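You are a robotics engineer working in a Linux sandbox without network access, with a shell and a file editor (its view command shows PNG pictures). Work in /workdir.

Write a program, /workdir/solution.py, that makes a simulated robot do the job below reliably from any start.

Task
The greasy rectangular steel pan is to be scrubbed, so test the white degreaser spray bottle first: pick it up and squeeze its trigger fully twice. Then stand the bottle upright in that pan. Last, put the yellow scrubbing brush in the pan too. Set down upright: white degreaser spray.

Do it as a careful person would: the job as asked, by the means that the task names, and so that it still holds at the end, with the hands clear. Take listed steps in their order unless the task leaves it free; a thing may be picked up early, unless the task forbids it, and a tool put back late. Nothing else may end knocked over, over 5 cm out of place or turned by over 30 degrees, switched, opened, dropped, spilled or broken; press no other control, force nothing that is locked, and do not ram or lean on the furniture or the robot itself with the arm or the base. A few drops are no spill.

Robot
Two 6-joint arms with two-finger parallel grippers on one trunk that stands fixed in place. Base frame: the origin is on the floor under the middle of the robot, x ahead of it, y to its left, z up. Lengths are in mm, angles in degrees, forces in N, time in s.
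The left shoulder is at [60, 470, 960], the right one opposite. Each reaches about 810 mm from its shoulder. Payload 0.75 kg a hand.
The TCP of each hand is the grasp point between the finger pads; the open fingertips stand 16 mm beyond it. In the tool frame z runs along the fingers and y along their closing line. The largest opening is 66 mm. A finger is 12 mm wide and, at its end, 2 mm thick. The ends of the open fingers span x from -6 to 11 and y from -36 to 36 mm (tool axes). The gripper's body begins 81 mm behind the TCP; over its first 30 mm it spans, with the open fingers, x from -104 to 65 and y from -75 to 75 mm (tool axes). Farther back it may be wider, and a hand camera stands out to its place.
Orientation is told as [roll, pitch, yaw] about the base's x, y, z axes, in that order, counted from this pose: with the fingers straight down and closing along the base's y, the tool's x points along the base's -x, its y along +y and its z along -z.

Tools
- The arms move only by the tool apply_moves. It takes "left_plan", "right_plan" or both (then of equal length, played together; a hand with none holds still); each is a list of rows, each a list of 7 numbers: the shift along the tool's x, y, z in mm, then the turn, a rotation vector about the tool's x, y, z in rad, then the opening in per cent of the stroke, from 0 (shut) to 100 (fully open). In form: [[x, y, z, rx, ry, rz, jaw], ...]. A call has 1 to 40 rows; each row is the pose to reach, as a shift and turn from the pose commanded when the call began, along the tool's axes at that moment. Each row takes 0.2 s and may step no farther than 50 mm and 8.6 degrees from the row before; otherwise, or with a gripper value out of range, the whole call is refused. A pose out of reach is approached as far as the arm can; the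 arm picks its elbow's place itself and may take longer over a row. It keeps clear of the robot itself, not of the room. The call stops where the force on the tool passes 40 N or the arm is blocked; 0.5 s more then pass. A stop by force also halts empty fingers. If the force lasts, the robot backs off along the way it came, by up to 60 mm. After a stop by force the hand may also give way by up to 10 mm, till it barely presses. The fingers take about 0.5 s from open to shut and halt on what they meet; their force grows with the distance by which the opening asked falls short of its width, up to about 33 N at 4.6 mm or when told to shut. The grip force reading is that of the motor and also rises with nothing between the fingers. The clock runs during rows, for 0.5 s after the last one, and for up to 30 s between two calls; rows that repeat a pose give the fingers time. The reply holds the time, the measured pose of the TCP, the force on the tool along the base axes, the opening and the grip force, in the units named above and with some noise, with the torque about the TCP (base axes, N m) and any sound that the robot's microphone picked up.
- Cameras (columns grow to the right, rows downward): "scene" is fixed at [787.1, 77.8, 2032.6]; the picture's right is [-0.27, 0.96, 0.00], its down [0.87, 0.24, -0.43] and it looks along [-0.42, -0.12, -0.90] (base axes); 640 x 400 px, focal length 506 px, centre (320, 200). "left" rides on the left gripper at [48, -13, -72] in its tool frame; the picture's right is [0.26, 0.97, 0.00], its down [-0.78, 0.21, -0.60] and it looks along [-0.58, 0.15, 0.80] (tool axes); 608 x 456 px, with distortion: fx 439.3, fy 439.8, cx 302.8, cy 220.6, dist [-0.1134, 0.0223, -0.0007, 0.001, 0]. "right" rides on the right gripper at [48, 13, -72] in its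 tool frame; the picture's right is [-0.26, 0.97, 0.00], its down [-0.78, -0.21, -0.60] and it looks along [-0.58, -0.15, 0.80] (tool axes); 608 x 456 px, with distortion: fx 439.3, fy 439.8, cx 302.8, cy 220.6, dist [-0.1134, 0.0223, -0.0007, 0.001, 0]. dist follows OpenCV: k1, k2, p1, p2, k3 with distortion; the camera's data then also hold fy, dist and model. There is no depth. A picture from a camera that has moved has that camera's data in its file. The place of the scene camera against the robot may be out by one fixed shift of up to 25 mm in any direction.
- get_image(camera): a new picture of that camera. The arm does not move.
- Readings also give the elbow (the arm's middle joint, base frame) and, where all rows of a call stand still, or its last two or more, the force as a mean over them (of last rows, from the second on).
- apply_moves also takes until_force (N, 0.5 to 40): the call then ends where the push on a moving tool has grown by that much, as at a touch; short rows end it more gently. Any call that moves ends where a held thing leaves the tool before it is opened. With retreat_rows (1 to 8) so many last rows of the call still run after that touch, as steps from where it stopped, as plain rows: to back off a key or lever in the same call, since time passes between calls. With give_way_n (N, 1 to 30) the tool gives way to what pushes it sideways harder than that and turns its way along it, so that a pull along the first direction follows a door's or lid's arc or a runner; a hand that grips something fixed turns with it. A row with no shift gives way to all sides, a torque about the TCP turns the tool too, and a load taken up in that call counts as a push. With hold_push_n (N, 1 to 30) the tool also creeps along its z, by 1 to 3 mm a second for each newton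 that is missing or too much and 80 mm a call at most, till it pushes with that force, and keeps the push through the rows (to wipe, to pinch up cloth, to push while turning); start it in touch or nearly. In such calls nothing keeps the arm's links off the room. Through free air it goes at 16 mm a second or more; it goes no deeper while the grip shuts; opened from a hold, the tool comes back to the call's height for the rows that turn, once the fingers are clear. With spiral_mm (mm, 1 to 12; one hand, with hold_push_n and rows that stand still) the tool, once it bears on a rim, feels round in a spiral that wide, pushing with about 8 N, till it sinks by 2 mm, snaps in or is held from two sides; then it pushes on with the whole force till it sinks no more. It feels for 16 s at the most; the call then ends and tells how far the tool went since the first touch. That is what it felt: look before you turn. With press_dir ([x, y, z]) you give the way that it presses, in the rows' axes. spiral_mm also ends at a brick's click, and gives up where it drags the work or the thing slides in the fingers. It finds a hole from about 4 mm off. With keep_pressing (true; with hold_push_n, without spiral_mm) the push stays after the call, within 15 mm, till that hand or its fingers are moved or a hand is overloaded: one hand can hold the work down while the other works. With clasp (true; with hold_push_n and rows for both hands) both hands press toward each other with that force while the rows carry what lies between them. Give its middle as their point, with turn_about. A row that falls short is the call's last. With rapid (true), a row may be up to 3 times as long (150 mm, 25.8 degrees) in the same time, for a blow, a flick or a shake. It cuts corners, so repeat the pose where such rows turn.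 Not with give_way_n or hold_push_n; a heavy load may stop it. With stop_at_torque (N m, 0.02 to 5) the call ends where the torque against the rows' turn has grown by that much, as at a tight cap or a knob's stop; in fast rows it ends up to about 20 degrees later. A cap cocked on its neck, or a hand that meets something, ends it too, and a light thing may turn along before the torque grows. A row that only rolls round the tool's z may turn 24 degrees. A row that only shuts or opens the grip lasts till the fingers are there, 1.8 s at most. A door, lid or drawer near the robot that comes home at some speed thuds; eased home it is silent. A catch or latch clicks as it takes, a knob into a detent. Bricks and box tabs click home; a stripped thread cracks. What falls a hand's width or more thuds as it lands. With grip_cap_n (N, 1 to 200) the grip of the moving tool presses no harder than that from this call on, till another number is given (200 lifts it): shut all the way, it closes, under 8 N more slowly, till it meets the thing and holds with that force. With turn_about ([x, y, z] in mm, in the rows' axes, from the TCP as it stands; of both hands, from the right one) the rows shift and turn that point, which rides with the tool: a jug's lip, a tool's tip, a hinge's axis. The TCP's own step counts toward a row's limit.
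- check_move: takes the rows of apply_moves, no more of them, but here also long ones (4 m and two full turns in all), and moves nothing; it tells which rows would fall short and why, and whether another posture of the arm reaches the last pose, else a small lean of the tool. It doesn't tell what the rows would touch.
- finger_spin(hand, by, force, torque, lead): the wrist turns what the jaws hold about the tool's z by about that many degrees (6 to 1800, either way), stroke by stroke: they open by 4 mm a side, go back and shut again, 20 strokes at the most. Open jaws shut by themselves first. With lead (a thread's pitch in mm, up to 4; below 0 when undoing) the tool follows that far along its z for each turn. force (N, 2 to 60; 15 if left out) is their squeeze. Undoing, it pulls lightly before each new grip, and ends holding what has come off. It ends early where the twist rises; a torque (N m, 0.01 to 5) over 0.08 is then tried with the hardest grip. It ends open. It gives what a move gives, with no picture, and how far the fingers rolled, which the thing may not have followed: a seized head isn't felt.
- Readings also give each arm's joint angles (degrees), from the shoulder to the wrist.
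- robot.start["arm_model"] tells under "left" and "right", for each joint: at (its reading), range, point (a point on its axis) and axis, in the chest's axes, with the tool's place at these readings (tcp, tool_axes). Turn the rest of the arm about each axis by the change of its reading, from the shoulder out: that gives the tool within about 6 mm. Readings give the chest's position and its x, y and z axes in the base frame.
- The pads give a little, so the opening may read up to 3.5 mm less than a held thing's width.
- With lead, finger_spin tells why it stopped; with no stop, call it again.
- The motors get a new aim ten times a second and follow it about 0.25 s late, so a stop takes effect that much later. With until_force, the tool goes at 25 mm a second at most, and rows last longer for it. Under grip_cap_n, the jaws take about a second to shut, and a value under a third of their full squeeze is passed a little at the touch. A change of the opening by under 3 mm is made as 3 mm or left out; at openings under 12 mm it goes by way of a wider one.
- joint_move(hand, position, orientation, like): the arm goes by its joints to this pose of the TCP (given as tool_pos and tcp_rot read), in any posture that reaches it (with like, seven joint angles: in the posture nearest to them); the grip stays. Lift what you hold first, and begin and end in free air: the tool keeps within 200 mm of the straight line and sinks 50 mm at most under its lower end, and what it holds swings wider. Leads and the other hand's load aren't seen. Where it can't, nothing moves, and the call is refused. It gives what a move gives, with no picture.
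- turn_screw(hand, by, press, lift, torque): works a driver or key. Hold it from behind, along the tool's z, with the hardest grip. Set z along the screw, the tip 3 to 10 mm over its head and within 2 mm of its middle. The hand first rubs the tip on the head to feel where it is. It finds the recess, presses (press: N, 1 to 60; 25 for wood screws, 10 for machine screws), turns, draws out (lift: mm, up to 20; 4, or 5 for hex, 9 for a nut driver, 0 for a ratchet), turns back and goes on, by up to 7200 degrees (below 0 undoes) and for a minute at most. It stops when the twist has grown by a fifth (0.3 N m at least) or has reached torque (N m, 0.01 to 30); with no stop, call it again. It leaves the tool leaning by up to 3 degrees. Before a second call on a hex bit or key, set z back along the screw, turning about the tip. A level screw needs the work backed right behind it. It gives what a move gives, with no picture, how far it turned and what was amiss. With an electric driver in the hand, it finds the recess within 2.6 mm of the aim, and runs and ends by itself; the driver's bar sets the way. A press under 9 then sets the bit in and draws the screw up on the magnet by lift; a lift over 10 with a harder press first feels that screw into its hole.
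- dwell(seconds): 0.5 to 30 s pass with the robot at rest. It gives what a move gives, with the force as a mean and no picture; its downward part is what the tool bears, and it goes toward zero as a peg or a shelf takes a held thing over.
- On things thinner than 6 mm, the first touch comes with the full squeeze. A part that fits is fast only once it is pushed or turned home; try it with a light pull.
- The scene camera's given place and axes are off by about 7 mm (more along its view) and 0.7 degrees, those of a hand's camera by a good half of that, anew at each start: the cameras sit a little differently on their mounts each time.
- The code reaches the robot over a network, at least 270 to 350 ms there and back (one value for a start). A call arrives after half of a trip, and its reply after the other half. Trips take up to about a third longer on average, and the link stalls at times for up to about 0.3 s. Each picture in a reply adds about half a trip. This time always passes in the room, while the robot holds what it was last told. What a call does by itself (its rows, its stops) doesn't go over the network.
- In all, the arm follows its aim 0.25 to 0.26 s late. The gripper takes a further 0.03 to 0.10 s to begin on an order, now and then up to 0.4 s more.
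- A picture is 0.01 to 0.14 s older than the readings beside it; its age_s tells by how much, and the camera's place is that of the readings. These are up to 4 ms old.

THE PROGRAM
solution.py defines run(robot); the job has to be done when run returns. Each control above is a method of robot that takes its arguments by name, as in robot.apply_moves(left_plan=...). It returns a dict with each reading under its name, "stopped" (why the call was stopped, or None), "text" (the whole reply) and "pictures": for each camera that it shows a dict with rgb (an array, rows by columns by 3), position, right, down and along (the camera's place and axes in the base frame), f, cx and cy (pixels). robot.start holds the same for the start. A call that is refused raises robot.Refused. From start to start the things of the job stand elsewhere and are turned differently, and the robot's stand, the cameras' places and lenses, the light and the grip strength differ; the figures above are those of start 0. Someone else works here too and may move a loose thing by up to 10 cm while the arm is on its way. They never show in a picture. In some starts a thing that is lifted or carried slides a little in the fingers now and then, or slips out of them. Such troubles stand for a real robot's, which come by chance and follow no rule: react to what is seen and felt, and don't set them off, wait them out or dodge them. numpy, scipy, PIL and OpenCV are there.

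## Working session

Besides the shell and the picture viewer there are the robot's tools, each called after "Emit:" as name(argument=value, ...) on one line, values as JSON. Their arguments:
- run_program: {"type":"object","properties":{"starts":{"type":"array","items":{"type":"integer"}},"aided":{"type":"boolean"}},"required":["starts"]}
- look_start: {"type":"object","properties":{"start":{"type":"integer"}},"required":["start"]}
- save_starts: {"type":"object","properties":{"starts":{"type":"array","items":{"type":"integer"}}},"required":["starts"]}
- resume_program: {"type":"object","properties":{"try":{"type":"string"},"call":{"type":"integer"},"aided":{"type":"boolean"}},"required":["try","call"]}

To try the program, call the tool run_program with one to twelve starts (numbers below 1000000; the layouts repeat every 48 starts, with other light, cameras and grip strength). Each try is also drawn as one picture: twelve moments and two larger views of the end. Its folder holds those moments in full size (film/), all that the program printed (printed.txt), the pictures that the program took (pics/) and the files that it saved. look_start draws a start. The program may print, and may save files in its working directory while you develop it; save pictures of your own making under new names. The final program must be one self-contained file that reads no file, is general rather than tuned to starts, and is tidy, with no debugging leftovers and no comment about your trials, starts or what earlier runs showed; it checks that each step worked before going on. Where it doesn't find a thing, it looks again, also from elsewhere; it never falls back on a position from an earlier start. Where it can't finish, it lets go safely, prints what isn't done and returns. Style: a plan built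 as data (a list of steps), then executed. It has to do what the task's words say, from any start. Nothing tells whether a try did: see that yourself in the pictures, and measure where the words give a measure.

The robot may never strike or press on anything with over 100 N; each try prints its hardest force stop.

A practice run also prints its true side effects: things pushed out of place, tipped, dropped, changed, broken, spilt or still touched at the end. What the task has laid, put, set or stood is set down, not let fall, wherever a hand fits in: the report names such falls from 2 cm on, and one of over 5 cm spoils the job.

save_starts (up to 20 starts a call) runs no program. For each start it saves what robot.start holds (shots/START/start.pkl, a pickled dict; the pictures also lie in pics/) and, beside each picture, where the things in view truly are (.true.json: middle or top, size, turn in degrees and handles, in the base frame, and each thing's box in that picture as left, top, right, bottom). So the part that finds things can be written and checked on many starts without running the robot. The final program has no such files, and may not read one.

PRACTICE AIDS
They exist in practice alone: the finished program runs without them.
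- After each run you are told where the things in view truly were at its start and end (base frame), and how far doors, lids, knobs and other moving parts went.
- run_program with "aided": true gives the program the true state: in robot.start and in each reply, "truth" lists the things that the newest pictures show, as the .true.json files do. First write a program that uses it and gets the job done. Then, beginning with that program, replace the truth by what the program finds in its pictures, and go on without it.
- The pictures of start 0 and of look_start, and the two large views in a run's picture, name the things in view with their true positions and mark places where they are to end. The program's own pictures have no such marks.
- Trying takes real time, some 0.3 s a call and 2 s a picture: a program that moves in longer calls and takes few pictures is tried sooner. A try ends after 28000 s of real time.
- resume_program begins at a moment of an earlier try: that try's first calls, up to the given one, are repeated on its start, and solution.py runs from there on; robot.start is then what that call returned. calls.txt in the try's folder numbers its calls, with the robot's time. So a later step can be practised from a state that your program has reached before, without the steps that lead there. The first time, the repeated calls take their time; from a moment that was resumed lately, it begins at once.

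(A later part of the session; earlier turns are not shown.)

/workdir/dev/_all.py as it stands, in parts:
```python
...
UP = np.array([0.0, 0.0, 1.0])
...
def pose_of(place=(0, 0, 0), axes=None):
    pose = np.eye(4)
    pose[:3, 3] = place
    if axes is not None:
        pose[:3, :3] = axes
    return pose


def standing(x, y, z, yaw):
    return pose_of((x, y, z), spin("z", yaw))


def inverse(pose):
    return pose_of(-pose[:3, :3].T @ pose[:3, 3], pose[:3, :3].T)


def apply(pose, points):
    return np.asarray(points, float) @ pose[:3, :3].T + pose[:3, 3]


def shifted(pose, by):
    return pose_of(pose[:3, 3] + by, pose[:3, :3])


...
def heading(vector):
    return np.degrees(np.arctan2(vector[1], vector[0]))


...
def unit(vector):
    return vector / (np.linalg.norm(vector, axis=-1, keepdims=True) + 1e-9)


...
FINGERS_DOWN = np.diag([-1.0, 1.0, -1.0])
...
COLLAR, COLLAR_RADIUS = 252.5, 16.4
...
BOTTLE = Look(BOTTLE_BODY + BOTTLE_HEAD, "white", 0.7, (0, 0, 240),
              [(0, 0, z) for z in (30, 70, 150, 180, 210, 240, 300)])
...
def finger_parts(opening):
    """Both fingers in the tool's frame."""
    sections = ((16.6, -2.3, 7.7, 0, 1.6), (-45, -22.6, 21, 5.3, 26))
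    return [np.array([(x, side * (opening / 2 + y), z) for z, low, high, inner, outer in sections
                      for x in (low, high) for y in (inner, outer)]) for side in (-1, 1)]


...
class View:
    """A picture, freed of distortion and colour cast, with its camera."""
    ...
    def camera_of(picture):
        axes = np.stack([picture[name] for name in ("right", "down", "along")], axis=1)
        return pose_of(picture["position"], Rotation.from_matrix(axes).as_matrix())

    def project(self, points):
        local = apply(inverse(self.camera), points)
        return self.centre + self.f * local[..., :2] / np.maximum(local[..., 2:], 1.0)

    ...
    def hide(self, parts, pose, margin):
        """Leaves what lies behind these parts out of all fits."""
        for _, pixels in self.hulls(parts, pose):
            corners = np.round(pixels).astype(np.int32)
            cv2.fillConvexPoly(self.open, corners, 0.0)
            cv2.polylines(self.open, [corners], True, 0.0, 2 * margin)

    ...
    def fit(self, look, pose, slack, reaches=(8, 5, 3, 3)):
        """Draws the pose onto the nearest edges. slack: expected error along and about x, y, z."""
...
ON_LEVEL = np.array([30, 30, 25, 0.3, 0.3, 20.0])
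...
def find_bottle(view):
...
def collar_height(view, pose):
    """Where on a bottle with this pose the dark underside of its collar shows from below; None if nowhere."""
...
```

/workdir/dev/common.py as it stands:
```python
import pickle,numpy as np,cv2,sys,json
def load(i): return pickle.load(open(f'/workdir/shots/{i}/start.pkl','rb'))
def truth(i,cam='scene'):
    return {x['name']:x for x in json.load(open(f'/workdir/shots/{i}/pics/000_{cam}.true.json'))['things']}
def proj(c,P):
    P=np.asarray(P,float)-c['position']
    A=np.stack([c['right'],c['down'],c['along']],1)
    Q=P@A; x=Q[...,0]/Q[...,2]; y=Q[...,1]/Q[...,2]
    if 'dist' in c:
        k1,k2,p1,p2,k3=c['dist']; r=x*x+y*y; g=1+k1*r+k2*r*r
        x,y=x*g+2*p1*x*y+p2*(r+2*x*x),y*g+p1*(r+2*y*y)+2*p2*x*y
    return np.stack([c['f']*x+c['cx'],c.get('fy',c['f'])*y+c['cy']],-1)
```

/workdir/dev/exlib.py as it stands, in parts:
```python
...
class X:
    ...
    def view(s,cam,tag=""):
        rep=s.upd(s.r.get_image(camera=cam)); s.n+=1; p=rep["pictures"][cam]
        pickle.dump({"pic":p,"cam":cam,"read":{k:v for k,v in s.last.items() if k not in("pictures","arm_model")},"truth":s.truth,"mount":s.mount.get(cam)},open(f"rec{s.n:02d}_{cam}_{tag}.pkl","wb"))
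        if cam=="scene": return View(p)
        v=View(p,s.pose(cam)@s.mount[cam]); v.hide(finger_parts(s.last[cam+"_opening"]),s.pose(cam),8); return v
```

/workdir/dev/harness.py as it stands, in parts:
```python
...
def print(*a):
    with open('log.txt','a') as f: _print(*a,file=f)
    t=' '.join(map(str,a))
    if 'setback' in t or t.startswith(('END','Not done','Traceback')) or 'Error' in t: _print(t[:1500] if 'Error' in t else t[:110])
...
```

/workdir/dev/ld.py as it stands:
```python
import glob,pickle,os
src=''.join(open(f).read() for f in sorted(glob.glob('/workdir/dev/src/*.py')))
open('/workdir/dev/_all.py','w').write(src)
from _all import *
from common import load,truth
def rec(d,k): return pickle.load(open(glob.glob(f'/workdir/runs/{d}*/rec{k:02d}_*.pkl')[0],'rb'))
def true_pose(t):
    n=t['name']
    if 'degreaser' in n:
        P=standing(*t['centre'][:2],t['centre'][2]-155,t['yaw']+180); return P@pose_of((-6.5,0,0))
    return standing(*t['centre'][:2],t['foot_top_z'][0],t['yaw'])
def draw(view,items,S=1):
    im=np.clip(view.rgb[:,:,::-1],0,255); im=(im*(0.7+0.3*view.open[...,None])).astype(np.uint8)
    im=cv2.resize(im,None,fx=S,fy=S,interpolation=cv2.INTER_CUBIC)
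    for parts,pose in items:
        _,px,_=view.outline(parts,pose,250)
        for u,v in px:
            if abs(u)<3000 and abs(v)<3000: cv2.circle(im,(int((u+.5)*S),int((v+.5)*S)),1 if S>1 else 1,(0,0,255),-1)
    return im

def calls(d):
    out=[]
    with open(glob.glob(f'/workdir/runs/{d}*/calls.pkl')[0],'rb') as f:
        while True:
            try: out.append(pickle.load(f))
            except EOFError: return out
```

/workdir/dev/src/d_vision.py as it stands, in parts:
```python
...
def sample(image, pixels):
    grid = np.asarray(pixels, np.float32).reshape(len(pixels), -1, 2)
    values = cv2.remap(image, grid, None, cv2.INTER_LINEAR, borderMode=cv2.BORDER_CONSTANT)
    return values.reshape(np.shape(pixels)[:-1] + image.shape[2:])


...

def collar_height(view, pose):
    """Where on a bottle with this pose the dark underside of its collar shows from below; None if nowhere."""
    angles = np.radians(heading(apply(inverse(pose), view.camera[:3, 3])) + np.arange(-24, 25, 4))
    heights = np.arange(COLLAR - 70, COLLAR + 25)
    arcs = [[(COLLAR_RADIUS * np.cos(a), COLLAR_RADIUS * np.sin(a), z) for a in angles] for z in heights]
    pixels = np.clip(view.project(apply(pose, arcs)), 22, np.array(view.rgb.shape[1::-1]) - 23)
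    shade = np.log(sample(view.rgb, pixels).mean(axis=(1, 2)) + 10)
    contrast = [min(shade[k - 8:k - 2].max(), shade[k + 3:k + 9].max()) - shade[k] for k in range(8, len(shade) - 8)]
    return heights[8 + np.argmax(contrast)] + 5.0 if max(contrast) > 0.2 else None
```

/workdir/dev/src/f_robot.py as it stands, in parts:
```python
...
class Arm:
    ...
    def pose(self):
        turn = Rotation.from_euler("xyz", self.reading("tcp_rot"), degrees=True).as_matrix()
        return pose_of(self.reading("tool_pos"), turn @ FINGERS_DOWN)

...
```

Emit:
run_program(starts=[4,6,2,5], aided=true)

```text
start 4: the program ran to its end; ended at 299 s after 126 calls; force stops 0; side effects: none; picture: runs/028_start4/film.png
truly, at the start (base frame, mm): white degreaser spray middle [550.0, -284.0, 1010.0], turned -37.0 degrees; degreaser trigger middle [523.0, -264.0, 1120.0], turned to -0.0 degrees (shut 0.0, open 22.0); gastro pan top [372.0, 129.0, 859.0], turned 175.0 degrees; scrubbing brush middle [315.0, -194.0, 897.0], turned -93.0 degrees; steam pan middle [372.0, 129.0, 905.0], turned 175.0 degrees; baked-on ramekin middle [501.0, -650.0, 878.0], turned -90.0 degrees; sponge middle [700.0, 505.0, 871.0]
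truly, at the end (base frame, mm): white degreaser spray middle [444.0, 128.0, 1014.0], turned -39.0 degrees; degreaser trigger middle [418.0, 149.0, 1124.0], turned to -0.0 degrees (shut 0.0, open 22.0); gastro pan top [372.0, 129.0, 859.0], turned 175.0 degrees; scrubbing brush middle [314.0, 129.0, 901.0], turned -126.0 degrees; steam pan middle [372.0, 129.0, 905.0], turned 175.0 degrees
truly, parts that move: degreaser trigger turns from 0 (shut) to 22 (open) degrees: -0 at the start, -0 to 22 on the way, -0 at the end; utensil drawer slides from 0 (shut) to 400 (open) mm: 0 at the start, 0 to 0 on the way, 0 at the end; sanitiser pump slides from 0 (shut) to 20 (open) mm: -0 at the start, -0 to -0 on the way, -0 at the end; dish soap pump slides from 0 (shut) to 20 (open) mm: -0 at the start, -0 to -0 on the way, -0 at the end
END calls 126 pics 40 t 298.6 cpu 25

start 6: the program ran to its end; ended at 281 s after 129 calls; force stops 0; side effects: none; picture: runs/028_start6/film.png
truly, at the start (base frame, mm): white degreaser spray middle [569.0, -347.0, 1010.0], turned 150.0 degrees; degreaser trigger middle [598.0, -364.0, 1120.0], turned to -0.0 degrees (shut 0.0, open 22.0); gastro pan top [470.0, -29.0, 859.0], turned 0.0 degrees; scrubbing brush middle [397.0, -257.0, 897.0], turned -31.0 degrees; steam pan middle [470.0, -29.0, 905.0], turned 0.0 degrees; sponge middle [700.0, 455.0, 871.0]
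truly, at the end (base frame, mm): white degreaser spray middle [552.0, 4.0, 1014.0], turned -153.0 degrees; degreaser trigger middle [582.0, 20.0, 1124.0], turned to -0.0 degrees (shut 0.0, open 22.0); gastro pan top [470.0, -29.0, 859.0], turned 0.0 degrees; scrubbing brush middle [418.0, -24.0, 901.0], turned 108.0 degrees; steam pan middle [470.0, -29.0, 905.0], turned 0.0 degrees
truly, parts that move: degreaser trigger turns from 0 (shut) to 22 (open) degrees: -0 at the start, -0 to 22 on the way, -0 at the end; dish soap pump slides from 0 (shut) to 20 (open) mm: -0 at the start, -0 to -0 on the way, -0 at the end; sanitiser pump slides from 0 (shut) to 20 (open) mm: -0 at the start, -0 to -0 on the way, -0 at the end; utensil drawer slides from 0 (shut) to 400 (open) mm: 0 at the start, 0 to 0 on the way, 0 at the end
slide -19.0
END calls 129 pics 44 t 280.5 cpu 22

start 2: the program ran to its end; ended at 347 s after 154 calls; force stops 0; side effects: none; picture: runs/028_start2/film.png
truly, at the start (base frame, mm): white degreaser spray middle [427.0, -38.0, 1010.0], turned -140.0 degrees; degreaser trigger middle [453.0, -16.0, 1120.0], turned to -0.0 degrees (shut 0.0, open 22.0); gastro pan top [404.0, 328.0, 859.0], turned -16.0 degrees; scrubbing brush middle [320.0, -192.0, 897.0], turned 176.0 degrees; steam pan middle [404.0, 328.0, 905.0], turned -16.0 degrees; baked-on ramekin middle [549.0, -450.0, 878.0], turned -90.0 degrees
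truly, at the end (base frame, mm): white degreaser spray middle [500.0, 359.0, 1014.0], turned -150.0 degrees; gastro pan top [404.0, 328.0, 859.0], turned -16.0 degrees; scrubbing brush middle [363.0, 296.0, 901.0], turned -34.0 degrees; steam pan middle [404.0, 328.0, 905.0], turned -16.0 degrees
truly, parts that move: degreaser trigger turns from 0 (shut) to 22 (open) degrees: -0 at the start, -0 to 22 on the way, -0 at the end; utensil drawer slides from 0 (shut) to 400 (open) mm: 0 at the start, 0 to 0 on the way, 0 at the end; towel drawer slides from 0 (shut) to 400 (open) mm: 0 at the start, 0 to 0 on the way, 0 at the end
END calls 154 pics 48 t 345.9 cpu 35

start 5: the program ran to its end; ended at 122 s after 58 calls; force stops 0; side effects: none; picture: runs/028_start5/film.png
truly, at the start (base frame, mm): white degreaser spray middle [572.0, -6.0, 1010.0], turned 178.0 degrees; degreaser trigger middle [606.0, -8.0, 1120.0], turned to -0.0 degrees (shut 0.0, open 22.0); gastro pan top [482.0, 307.0, 859.0], turned -167.0 degrees; scrubbing brush middle [368.0, -175.0, 897.0], turned -59.0 degrees; steam pan middle [482.0, 307.0, 905.0], turned -167.0 degrees
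truly, at the end (base frame, mm): white degreaser spray middle [490.0, 87.0, 1010.0], turned -159.0 degrees; degreaser trigger middle [521.0, 99.0, 1120.0], turned to -0.0 degrees (shut 0.0, open 22.0); gastro pan top [482.0, 307.0, 859.0], turned -167.0 degrees; scrubbing brush middle [368.0, -175.0, 897.0], turned -59.0 degrees; steam pan middle [482.0, 307.0, 905.0], turned -167.0 degrees
truly, parts that move: degreaser trigger turns from 0 (shut) to 22 (open) degrees: -0 at the start, -0 to -0 on the way, -0 at the end; utensil drawer slides from 0 (shut) to 400 (open) mm: 0 at the start, 0 to 0 on the way, 0 at the end; dish soap pump slides from 0 (shut) to 20 (open) mm: -0 at the start, -0 to -0 on the way, -0 at the end; sanitiser pump slides from 0 (shut) to 20 (open) mm: -0 at the start, -0 to -0 on the way, -0 at the end
  setback: the bottle has been moved
  setback: not seen: bottle
  setback: not seen: bottle
  setback: not seen: bottle
  setback: not seen: bottle
  setback: not seen: bottle
  setback: not seen: bottle
Not done: find the pan, the bottle and the brush; pick up the bottle; bring the free hand to the trigger; sque
END calls 58 pics 30 t 97.4 cpu 37
```

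```bash
cd /workdir/runs; cat 028_start5/log.txt | cut -c1-220 | head -60; grep -n -B2 -A3 SLIDE 028_start6/log.txt | cut -c1-220; grep -h -E "SHUT|touch" 028_start*/log.txt | cut -c1-200
```

```text
   [0 t0] #0 survey bottle [551. -18. 855.] -2 err [-14.1 -11.9] brush [ 353. -187.  855.] -59 err [-14.5 -11.5] pan [467. 294. 855.] 13 err [-15.1 -13.2]
find the pan, the bottle and the brush
   [3 t7] #1 survey bottle [551. -24. 855.] -2 err [-14.1 -18.1] brush [ 351. -194.  855.] -59 err [-16.8 -19. ] pan [466. 293. 855.] 13 err [-16.1 -14. ]
pick up the bottle
   [3 t7] pick right bottle bearing 50 dip -8
   [5 t17] #2 survey bottle [551. -24. 855.] -2 err [-14.1 -18.1] brush [ 351. -194.  855.] -59 err [-16.8 -19. ] pan [466. 293. 855.] 13 err [-16.1 -14. ]
   [6 t17] #3 r bottle sc 0.57 seen 0.36 col 1.00 d [22.3 11.6  0.9] dyaw -1 tilt 2.9 tcp [-101.8 -116.   212.8]
   [8 t21] #4 r bottle sc 0.61 seen 0.35 col 1.00 d [-0.1  0.4 -0.2] dyaw 0 tilt 3.0 tcp [ -84.  -101.4  216.3]
   [10 t25] #5 r bottle sc 0.55 seen 0.41 col 1.00 d [-2.1 -1.1 -0.6] dyaw 1 tilt 2.7 tcp [-47.4 -55.4 214.9]
   [12 t28] #6 r bottle sc 0.65 seen 0.53 col 1.00 d [0.6 0.8 0.2] dyaw -0 tilt 2.8 tcp [-27.7 -32.8 217.4]
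   [14 t33] #7 r bottle sc 0.73 seen 0.35 col 1.00 d [-0.1  0.1 -0.2] dyaw -0 tilt 2.9 tcp [  2.1   2.7 215.4]
   [19 t40] picked right bottle open 32.2 grip [  2.6   3.3 215.2] bias [20.6 11.8  0.1] true [581.5   6.2 909. ] yaw -2 tilt 1
bring the free hand to the trigger
   [19 t40] route right 2 legs
   [23 t54] carried to [490.6  80.7 912.5] yaw 20 err 212.7 open 32.2 q [ 45.  36.  66. -53. -31.  55.]
   [32 t69] touch 1.3 xy [-0.3 -0.4] open 32.2 true [483.9  84.7 855. ] yaw 21 tilt 0
pick up the bottle
   [37 t88] pick left bottle bearing -50 dip -8
   [39 t92] #12 survey bottle MISSING brush [ 351. -194.  855.] -59 err [-16.8 -19. ] pan [466. 293. 855.] 13 err [-16.1 -14. ]
  setback: the bottle has been moved
   [41 t97] #13 survey bottle MISSING brush [ 351. -194.  855.] -59 err [-16.8 -19. ] pan [466. 293. 855.] 13 err [-16.1 -14. ]
find the pan, the bottle and the brush
   [42 t97] #14 survey bottle MISSING brush [ 351. -194.  855.] -59 err [-16.8 -19. ] pan [466. 293. 855.] 13 err [-16.1 -14. ]
   [43 t97] #15 survey bottle MISSING brush [ 351. -194.  855.] -59 err [-16.8 -19. ] pan [466. 293. 855.] 13 err [-16.1 -14. ]
  setback: not seen: bottle
   [44 t97] #16 survey bottle MISSING brush [ 351. -194.  855.] -59 err [-16.8 -19. ] pan [466. 293. 855.] 13 err [-16.1 -14. ]
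find the pan, the bottle and the brush
   [45 t97] #17 survey bottle MISSING brush [ 351. -194.  855.] -59 err [-16.8 -19. ] pan [466. 293. 855.] 13 err [-16.1 -14. ]
   [46 t97] #18 survey bottle MISSING brush [ 351. -194.  855.] -59 err [-16.8 -19. ] pan [466. 293. 855.] 13 err [-16.1 -14. ]
  setback: not seen: bottle
   [47 t97] #19 survey bottle MISSING brush [ 351. -194.  855.] -59 err [-16.8 -19. ] pan [466. 293. 855.] 13 err [-16.1 -14. ]
find the pan, the bottle and the brush
   [48 t97] #20 survey bottle MISSING brush [ 351. -194.  855.] -59 err [-16.8 -19. ] pan [466. 293. 855.] 13 err [-16.1 -14. ]
   [49 t97] #21 survey bottle MISSING brush [ 351. -194.  855.] -59 err [-16.8 -19. ] pan [466. 293. 855.] 13 err [-16.1 -14. ]
  setback: not seen: bottle
   [50 t97] #22 survey bottle MISSING brush [ 351. -194.  855.] -59 err [-16.8 -19. ] pan [466. 293. 855.] 13 err [-16.1 -14. ]
find the pan, the bottle and the brush
   [51 t97] #23 survey bottle MISSING brush [ 351. -194.  855.] -59 err [-16.8 -19. ] pan [466. 293. 855.] 13 err [-16.1 -14. ]
   [52 t97] #24 survey bottle MISSING brush [ 351. -194.  855.] -59 err [-16.8 -19. ] pan [466. 293. 855.] 13 err [-16.1 -14. ]
  setback: not seen: bottle
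   [53 t97] #25 survey bottle MISSING brush [ 351. -194.  855.] -59 err [-16.8 -19. ] pan [466. 293. 855.] 13 err [-16.1 -14. ]
find the pan, the bottle and the brush
   [54 t97] #26 survey bottle MISSING brush [ 351. -194.  855.] -59 err [-16.8 -19. ] pan [466. 293. 855.] 13 err [-16.1 -14. ]
   [55 t97] #27 survey bottle MISSING brush [ 351. -194.  855.] -59 err [-16.8 -19. ] pan [466. 293. 855.] 13 err [-16.1 -14. ]
  setback: not seen: bottle
   [56 t97] #28 survey bottle MISSING brush [ 351. -194.  855.] -59 err [-16.8 -19. ] pan [466. 293. 855.] 13 err [-16.1 -14. ]
find the pan, the bottle and the brush
   [57 t97] #29 survey bottle MISSING brush [ 351. -194.  855.] -59 err [-16.8 -19. ] pan [466. 293. 855.] 13 err [-16.1 -14. ]
   [58 t97] #30 survey bottle MISSING brush [ 351. -194.  855.] -59 err [-16.8 -19. ] pan [466. 293. 855.] 13 err [-16.1 -14. ]
  setback: not seen: bottle
Not done: find the pan, the bottle and the brush; pick up the bottle; bring the free hand to the trigger; squeeze the trigger fully; squeeze the trigger fully again; stand the bottle upright in the pan; pick up the brush
END calls 58 pics 30 t 97.4 cpu 37
14-bring the free hand to the trigger
15-   [22 t40] route right 2 legs
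16:   [28 t62] SLIDE -19.0 open 29.7 true [439.5 -16.  990. ] yaw 67 tilt 4 inpan [-30.5  13.  135. ]
17-   [28 t62] carried to [ 432.1    1.2 1011.1] yaw 70 err 215.2 open 29.7 q [ 37.  22.  76. -73. -55.  75.]
18-   [31 t67] #13 l bottle sc 0.83 seen 0.42 col 1.00 d [  8.9 -22.7 -20.1] dyaw -3 tilt 6.3 tcp [121.7 120.3 292.1]
19-   [33 t69] #14 l bottle sc 0.83 seen 0.37 col 1.00 d [-0.8 -0.4  1.2] dyaw 0 tilt 6.7 tcp [103.3  97.4 280.8]
   [42 t91] SHUT 50.1 true [335.1  51.3 926. ] yaw -41 tilt 1 trigger 22.0
   [53 t125] SHUT 50.5 true [335.1  52.3 929. ] yaw -41 tilt 2 trigger 22.0
   [80 t191] touch 1.9 xy [0.3 1.3] open 31.8 true [496.3 350.8 859. ] yaw 29 tilt 2 inpan [81.6 48.8  4. ]
   [111 t259] touch 1.1 xy [-0.7  2.1] open 22.1 true [318.   6. 855.] yaw -104 tilt 0
   [147 t332] touch 0.2 xy [ 3.8 -1. ] open 20.8 true [363. 296. 859.] yaw -34 tilt 0 inpan [-30.6 -42.1   4. ]
   [42 t88] SHUT 50.8 true [421.5 -92.8 907. ] yaw -178 tilt 1 trigger 22.0
   [53 t127] SHUT 50.8 true [421.5 -91.8 905. ] yaw -178 tilt 1 trigger 22.0
   [81 t200] touch -1.2 xy [ 0.  -0.6] open 31.8 true [444.1 120.9 859. ] yaw 141 tilt 2 inpan [-72.5   1.8   4. ]
   [120 t284] touch -2.0 xy [0.6 0.3] open 22.6 true [314. 129. 859.] yaw -126 tilt 0 inpan [57.8  5.1  4. ]
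   [32 t69] touch 1.3 xy [-0.3 -0.4] open 32.2 true [483.9  84.7 855. ] yaw 21 tilt 0
   [48 t98] SHUT 49.2 true [437.6 -12.  989. ] yaw 68 tilt 4 inpan [-32.4  17.  134. ] trigger 22.0
   [59 t128] SHUT 49.7 true [438.6 -14.  988. ] yaw 68 tilt 3 inpan [-31.4  15.  133. ] trigger 22.0
   [81 t179] touch 28.3 xy [-0.3 -1.3] open 28.3 true [542.2  -4.  858. ] yaw 27 tilt 2 inpan [72.2 25.   3. ]
   [122 t265] touch -7.8 xy [0.5 1.6] open 22.1 true [406. -27. 859.] yaw 106 tilt 0 inpan [-64.   2.   4.]
```

```bash
cd /workdir/dev; cat >> ld.py <<'E'
def recs(d):
    return [pickle.load(open(f,'rb')) for f in sorted(glob.glob(f'/workdir/runs/{d}/rec*.pkl'),key=lambda f:int(os.path.basename(f)[3:].split('_')[0]))]
def picture(r):
    p=dict(r['pic'])
    if np.ndim(p['rgb'])<3: p['rgb']=cv2.imdecode(p['rgb'],1)
    return p
def tcp(r,h):
    return pose_of(r['read'][h+'_tool_pos'],Rotation.from_euler('xyz',r['read'][h+'_tcp_rot'],degrees=True).as_matrix()@FINGERS_DOWN)
def view_of(r):
    p=picture(r); h=r['cam']
    if h=='scene': return View(p,shifted(View.camera_of(p),-(r['camera_error'] or 0)*UP))
    v=View(p,tcp(r,h)@r['mount'][h]); v.hide(finger_parts(r['read'][h+'_opening']),tcp(r,h),8); return v
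def grid(ims,n,name='h.png',S=1):
    H=max(i.shape[0] for i in ims); W=max(i.shape[1] for i in ims)
    ims=[np.pad(i,((0,H-i.shape[0]),(0,W-i.shape[1]),(0,0))) for i in ims]; ims+=[ims[0]*0]*(-len(ims)%n)
    g=np.vstack([np.hstack(ims[k:k+n]) for k in range(0,len(ims),n)])
    if os.path.exists(name): os.remove(name)
    cv2.imwrite(name,cv2.resize(g,None,fx=S,fy=S,interpolation=cv2.INTER_AREA if S<1 else cv2.INTER_CUBIC))
E
cat > t7.py <<'E'
from ld import *
np.set_printoptions(suppress=True,precision=1,linewidth=200)
ims=[]
for k,r in enumerate(recs('028_start6')):
    h=r['cam']
    if h!='scene' and r['held'][h][0]=='bottle':
        v=view_of(r); P=tcp(r,h)@inverse(r['held'][h][1]); print(k+1,r['held'][h][1][:3,3],collar_height(v,P),r['read'][h+'_opening'])
        ims.append(cv2.resize(picture(r)['rgb'][:,:,::-1],None,fx=.5,fy=.5))
r=rec('028_start5',14); ims.append(cv2.resize(picture(r)['rgb'][90:204,240:392,::-1],None,fx=2,fy=2))
v=view_of(r); print(v.project(np.array([468,66,1000.]))); f=find_bottle(v); print(f.pose[:3,3],f.score,f.seen,f.colour)
f=v.fit(BOTTLE,standing(468,66,855,21),ON_LEVEL);print(f.pose[:3,3],f.score,f.seen,f.colour)
grid(ims,4)
E
python t7.py
```

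```text
8 [  5.1   0.8 215.8] 255.5 31.7
10 [  5.1   0.8 215.8] 271.5 29.7
12 [  5.1   0.8 196.8] 252.5 29.7
18 [  5.1   0.8 196.8] 253.5 29.4
23 [  5.1   0.8 196.8] 252.5 29.4
28 [  5.1   0.8 196.8] 252.5 29.4
29 [  5.1   0.8 196.8] 253.5 29.4
32 [  5.1   0.8 196.8] 253.5 29.4
[286.9 231. ]
[751.3 197.9 860.1] 0.2932025780420555 1.0 1.0
[467.1  58.1 852.6] 0.25724870140657385 1.0 1.0
```

View /workdir/dev/h.png

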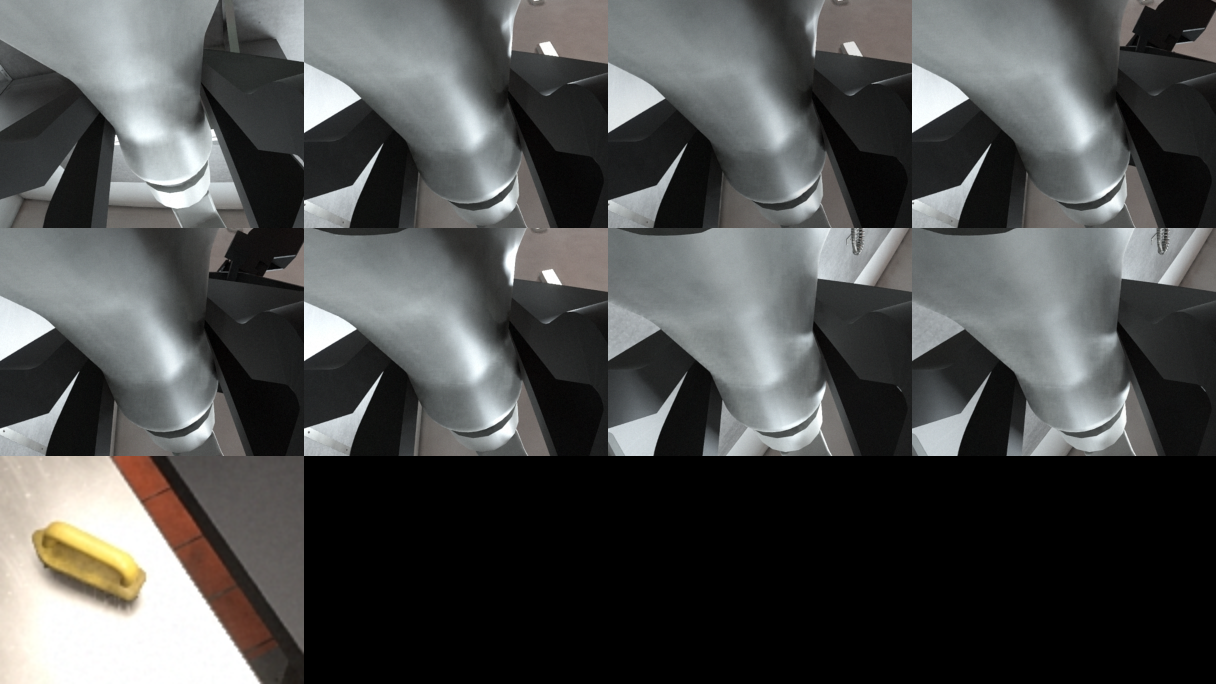

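```bash
cd /workdir/dev; python - <<'E'
def cut(f,a,b,new):
    s=open(f).read(); i=s.index(a); j=s.index(b,i) if b else len(s); open(f,'w').write(s[:i]+new+s[j:])
cut('src/d_vision.py','def collar_height',None,'''def collar_shift(view, pose, ahead):
    """How far a held bottle is off this pose, by the dark underside of its collar; None where that doesn't show."""
    angles = np.radians(heading(apply(inverse(pose), view.camera[:3, 3])) + np.arange(-72, 73, 8))
    shifts = np.array(list(itertools.product(np.arange(-28.0, 16), range(-4, 5, 2), np.arange(-58.0, 10))))
    shifts = shifts @ np.array([ahead, np.cross(UP, ahead), UP])
    grey = np.log(cv2.GaussianBlur(view.rgb.mean(2), (0, 0), 1.2) + 10)

    def shade(radius, z):
        arc = np.stack([radius * np.cos(angles), radius * np.sin(angles), np.full(len(angles), z)], axis=1)
        return sample(grey, view.project(apply(pose, arc) + shifts[:, None]))

    underside, side = shade(COLLAR_RADIUS - 0.8, COLLAR), shade(COLLAR_RADIUS, COLLAR + 1.5)
    neck = np.maximum(shade(COLLAR_RADIUS, COLLAR - 7), shade(COLLAR_RADIUS, COLLAR - 10))
    worth = np.tanh((side - underside) / 0.4).mean(1) + np.tanh((neck - underside)[:, 6:-6] / 0.4).mean(1)
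    return (shifts[worth.argmax()] if worth.max() > 1.0 else None), worth.max()


''')
E
cat > t7.py <<'E'
from ld import *
import time
np.set_printoptions(suppress=True,precision=1,linewidth=200)
ims=[]
def one(tag,v,T,grip,op):
    P=T@inverse(grip); a=unit(T[:3,2]*(1,1,0)); t=time.time(); s,w=collar_shift(v,P,a)
    print(tag,op,None if s is None else np.array([a,np.cross(UP,a),UP])@s,round(w,2),round(time.time()-t,2))
for s in (99,195,243,339):
    pic,mount,grip,tr,pose,op=pickle.load(open(f'/workdir/runs/026_start{s}/held.pkl','rb'))
    if np.ndim(pic['rgb'])<3: pic['rgb']=cv2.imdecode(pic['rgb'],1)
    one(s,View(pic,pose@mount),pose,grip,op)
for d in ('028_start6','028_start4','028_start2','028_start5'):
  g=None
  for k,r in enumerate(recs(d)):
    h=r['cam']
    if h!='scene' and r['held'][h][0]=='bottle':
        g=r['held'][h][1] if g is None else g
        one((d,k+1),view_of(r),tcp(r,h),g,r['read'][h+'_opening'])
r=rec('028_start5',14); grid([picture(r)['rgb'][130:330,150:450,::-1]],1,S=3)
E
python t7.py
```

```text
99 31.6 [ -3.   0. -34.] 1.87 0.1
195 32.1 [3. 0. 8.] 1.62 0.09
243 32.0 [2. 0. 5.] 1.69 0.09
339 32.1 [4. 0. 9.] 1.58 0.09
('028_start6', 8) 31.7 [-3. -2. -4.] 1.65 0.07
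('028_start6', 10) 29.7 [-12.  -2.  -9.] 1.74 0.08
('028_start6', 12) 29.7 [-12.  -2.  -9.] 1.74 0.08
('028_start6', 18) 29.4 [-13.  -2. -12.] 1.74 0.09
('028_start6', 23) 29.4 [-12.  -2.  -9.] 1.71 0.09
('028_start6', 28) 29.4 [-12.  -2. -10.] 1.68 0.12
('028_start6', 29) 29.4 [-12.  -2. -10.] 1.66 0.08
('028_start6', 32) 29.4 [-13.  -2. -12.] 1.66 0.09
('028_start4', 8) 31.8 [-1. -0. -3.] 1.73 0.07
('028_start4', 10) 31.8 [ 0.  0. -1.] 1.68 0.09
('028_start4', 11) 31.8 [ 0.  0. -1.] 1.68 0.07
('028_start4', 17) 31.8 [ 0.  0. -1.] 1.69 0.07
('028_start4', 21) 31.8 [-1.  0. -2.] 1.7 0.08
('028_start4', 26) 31.8 [-1.  0. -2.] 1.72 0.07
('028_start4', 27) 31.8 [-1. -0. -2.] 1.69 0.08
('028_start4', 29) 31.8 [-1.  0. -2.] 1.69 0.08
('028_start2', 8) 31.9 [1. 2. 3.] 1.61 0.07
('028_start2', 10) 31.9 [1. 2. 3.] 1.58 0.07
('028_start2', 11) 31.9 [1. 2. 3.] 1.58 0.09
('028_start2', 17) 31.9 [2. 2. 6.] 1.58 0.08
('028_start2', 21) 31.9 [2. 2. 5.] 1.52 0.09
('028_start2', 26) 31.9 [3. 2. 7.] 1.51 0.08
('028_start2', 27) 31.9 [3. 2. 6.] 1.55 0.08
('028_start2', 30) 31.9 [3. 2. 6.] 1.53 0.07
('028_start5', 8) 32.2 [ 2. -2.  4.] 1.64 0.09
('028_start5', 10) 32.2 [ 2. -2.  4.] 1.72 0.08
```

View /workdir/dev/h.png

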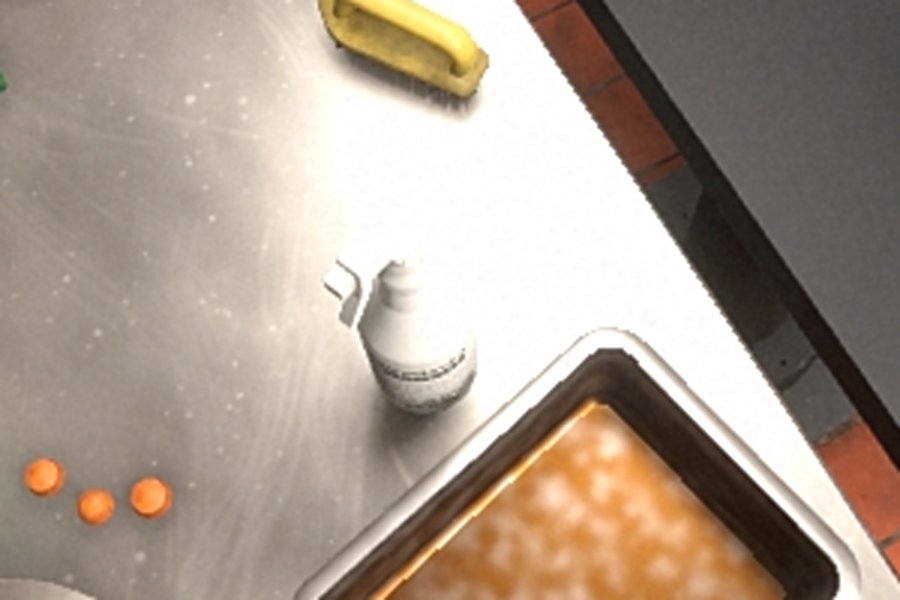

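Emit:
save_starts(starts=[1000,1001,1002,1003,1004,1005,1006,1007,1008,1009,1010,1011,1012,1013,1014,1015,1016,1017,1018,1019])

```text
shots/1000: start.pkl, pics/000_scene.true.json, pics/000_right.true.json, pics/000_left.true.json
shots/1001: start.pkl, pics/000_scene.true.json, pics/000_right.true.json, pics/000_left.true.json
shots/1002: start.pkl, pics/000_scene.true.json, pics/000_right.true.json, pics/000_left.true.json
shots/1003: start.pkl, pics/000_scene.true.json, pics/000_right.true.json, pics/000_left.true.json
shots/1004: start.pkl, pics/000_scene.true.json, pics/000_right.true.json, pics/000_left.true.json
shots/1005: start.pkl, pics/000_scene.true.json, pics/000_right.true.json, pics/000_left.true.json
shots/1006: start.pkl, pics/000_scene.true.json, pics/000_right.true.json, pics/000_left.true.json
shots/1007: start.pkl, pics/000_scene.true.json, pics/000_right.true.json, pics/000_left.true.json
shots/1008: start.pkl, pics/000_scene.true.json, pics/000_right.true.json, pics/000_left.true.json
shots/1009: start.pkl, pics/000_scene.true.json, pics/000_right.true.json, pics/000_left.true.json
shots/1010: start.pkl, pics/000_scene.true.json, pics/000_right.true.json, pics/000_left.true.json
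shots/1011: start.pkl, pics/000_scene.true.json, pics/000_right.true.json, pics/000_left.true.json
shots/1012: start.pkl, pics/000_scene.true.json, pics/000_right.true.json, pics/000_left.true.json
shots/1013: start.pkl, pics/000_scene.true.json, pics/000_right.true.json, pics/000_left.true.json
shots/1014: start.pkl, pics/000_scene.true.json, pics/000_right.true.json, pics/000_left.true.json
shots/1015: start.pkl, pics/000_scene.true.json, pics/000_right.true.json, pics/000_left.true.json
shots/1016: start.pkl, pics/000_scene.true.json, pics/000_right.true.json, pics/000_left.true.json
shots/1017: start.pkl, pics/000_scene.true.json, pics/000_right.true.json, pics/000_left.true.json
shots/1018: start.pkl, pics/000_scene.true.json, pics/000_right.true.json, pics/000_left.true.json
shots/1019: start.pkl, pics/000_scene.true.json, pics/000_right.true.json, pics/000_left.true.json
```

Emit:
save_starts(starts=[1020,1021,1022,1023,1024,1025,1026,1027,1028,1029,1030,1031,1032,1033,1034,1035,1036,1037,1038,1039])

```text
shots/1020: start.pkl, pics/000_scene.true.json, pics/000_right.true.json, pics/000_left.true.json
shots/1021: start.pkl, pics/000_scene.true.json, pics/000_right.true.json, pics/000_left.true.json
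shots/1022: start.pkl, pics/000_scene.true.json, pics/000_right.true.json, pics/000_left.true.json
shots/1023: start.pkl, pics/000_scene.true.json, pics/000_right.true.json, pics/000_left.true.json
shots/1024: start.pkl, pics/000_scene.true.json, pics/000_right.true.json, pics/000_left.true.json
shots/1025: start.pkl, pics/000_scene.true.json, pics/000_right.true.json, pics/000_left.true.json
shots/1026: start.pkl, pics/000_scene.true.json, pics/000_right.true.json, pics/000_left.true.json
shots/1027: start.pkl, pics/000_scene.true.json, pics/000_right.true.json, pics/000_left.true.json
shots/1028: start.pkl, pics/000_scene.true.json, pics/000_right.true.json, pics/000_left.true.json
shots/1029: start.pkl, pics/000_scene.true.json, pics/000_right.true.json, pics/000_left.true.json
shots/1030: start.pkl, pics/000_scene.true.json, pics/000_right.true.json, pics/000_left.true.json
shots/1031: start.pkl, pics/000_scene.true.json, pics/000_right.true.json, pics/000_left.true.json
shots/1032: start.pkl, pics/000_scene.true.json, pics/000_right.true.json, pics/000_left.true.json
shots/1033: start.pkl, pics/000_scene.true.json, pics/000_right.true.json, pics/000_left.true.json
shots/1034: start.pkl, pics/000_scene.true.json, pics/000_right.true.json, pics/000_left.true.json
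shots/1035: start.pkl, pics/000_scene.true.json, pics/000_right.true.json, pics/000_left.true.json
shots/1036: start.pkl, pics/000_scene.true.json, pics/000_right.true.json, pics/000_left.true.json
shots/1037: start.pkl, pics/000_scene.true.json, pics/000_right.true.json, pics/000_left.true.json
shots/1038: start.pkl, pics/000_scene.true.json, pics/000_right.true.json, pics/000_left.true.json
shots/1039: start.pkl, pics/000_scene.true.json, pics/000_right.true.json, pics/000_left.true.json
```

Emit:
save_starts(starts=[1040,1041,1042,1043,1044,1045,1046,1047,1048,1049,1050,1051,1052,1053,1054,1055,1056,1057,1058,1059])

```text
shots/1040: start.pkl, pics/000_scene.true.json, pics/000_right.true.json, pics/000_left.true.json
shots/1041: start.pkl, pics/000_scene.true.json, pics/000_right.true.json, pics/000_left.true.json
shots/1042: start.pkl, pics/000_scene.true.json, pics/000_right.true.json, pics/000_left.true.json
shots/1043: start.pkl, pics/000_scene.true.json, pics/000_right.true.json, pics/000_left.true.json
shots/1044: start.pkl, pics/000_scene.true.json, pics/000_right.true.json, pics/000_left.true.json
shots/1045: start.pkl, pics/000_scene.true.json, pics/000_right.true.json, pics/000_left.true.json
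shots/1046: start.pkl, pics/000_scene.true.json, pics/000_right.true.json, pics/000_left.true.json
shots/1047: start.pkl, pics/000_scene.true.json, pics/000_right.true.json, pics/000_left.true.json
shots/1048: start.pkl, pics/000_scene.true.json, pics/000_right.true.json, pics/000_left.true.json
shots/1049: start.pkl, pics/000_scene.true.json, pics/000_right.true.json, pics/000_left.true.json
shots/1050: start.pkl, pics/000_scene.true.json, pics/000_right.true.json, pics/000_left.true.json
shots/1051: start.pkl, pics/000_scene.true.json, pics/000_right.true.json, pics/000_left.true.json
shots/1052: start.pkl, pics/000_scene.true.json, pics/000_right.true.json, pics/000_left.true.json
shots/1053: start.pkl, pics/000_scene.true.json, pics/000_right.true.json, pics/000_left.true.json
shots/1054: start.pkl, pics/000_scene.true.json, pics/000_right.true.json, pics/000_left.true.json
shots/1055: start.pkl, pics/000_scene.true.json, pics/000_right.true.json, pics/000_left.true.json
shots/1056: start.pkl, pics/000_scene.true.json, pics/000_right.true.json, pics/000_left.true.json
shots/1057: start.pkl, pics/000_scene.true.json, pics/000_right.true.json, pics/000_left.true.json
shots/1058: start.pkl, pics/000_scene.true.json, pics/000_right.true.json, pics/000_left.true.json
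shots/1059: start.pkl, pics/000_scene.true.json, pics/000_right.true.json, pics/000_left.true.json
```

```bash
cd /workdir/dev; cat t_scene.py; sed -n 1,30p common.py; ls ../shots | wc -l
```

```text
from ld import *
import time,sys
np.set_printoptions(suppress=True,precision=1,linewidth=200)
res=[]
for i in range(48):
    v=View(load(i)['pictures']['scene']); T=truth(i); out=f'{i:2d}'; t0=time.time(); row=[]
    for f,n,look,m in((find_pan,'steam pan',PAN,180),(find_bottle,'white degreaser spray',BOTTLE,360),(find_brush,'scrubbing brush',BRUSH,360)):
        s=f(v)
        if s is None: out+=' | none'; row.append([np.nan]*4); continue
        tp=true_pose(T[n]); e=apply(s.pose,look.middle)-apply(tp,look.middle); ey=(yaw_of(s.pose)-yaw_of(tp)+m/2)%m-m/2
        out+=f' | {e[0]:4.0f}{e[1]:4.0f}{e[2]:4.0f} {ey:4.0f} s{s.score:.2f} c{s.colour:.1f}'; row.append([*e,ey])
    print(out,f'{time.time()-t0:.1f}'); res.append(row)
np.save('scene_err.npy',res)
import pickle,numpy as np,cv2,sys,json
def load(i): return pickle.load(open(f'/workdir/shots/{i}/start.pkl','rb'))
def truth(i,cam='scene'):
    return {x['name']:x for x in json.load(open(f'/workdir/shots/{i}/pics/000_{cam}.true.json'))['things']}
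def proj(c,P):
    P=np.asarray(P,float)-c['position']
    A=np.stack([c['right'],c['down'],c['along']],1)
    Q=P@A; x=Q[...,0]/Q[...,2]; y=Q[...,1]/Q[...,2]
    if 'dist' in c:
        k1,k2,p1,p2,k3=c['dist']; r=x*x+y*y; g=1+k1*r+k2*r*r
        x,y=x*g+2*p1*x*y+p2*(r+2*x*x),y*g+p1*(r+2*y*y)+2*p2*x*y
    return np.stack([c['f']*x+c['cx'],c.get('fy',c['f'])*y+c['cy']],-1)
108
```

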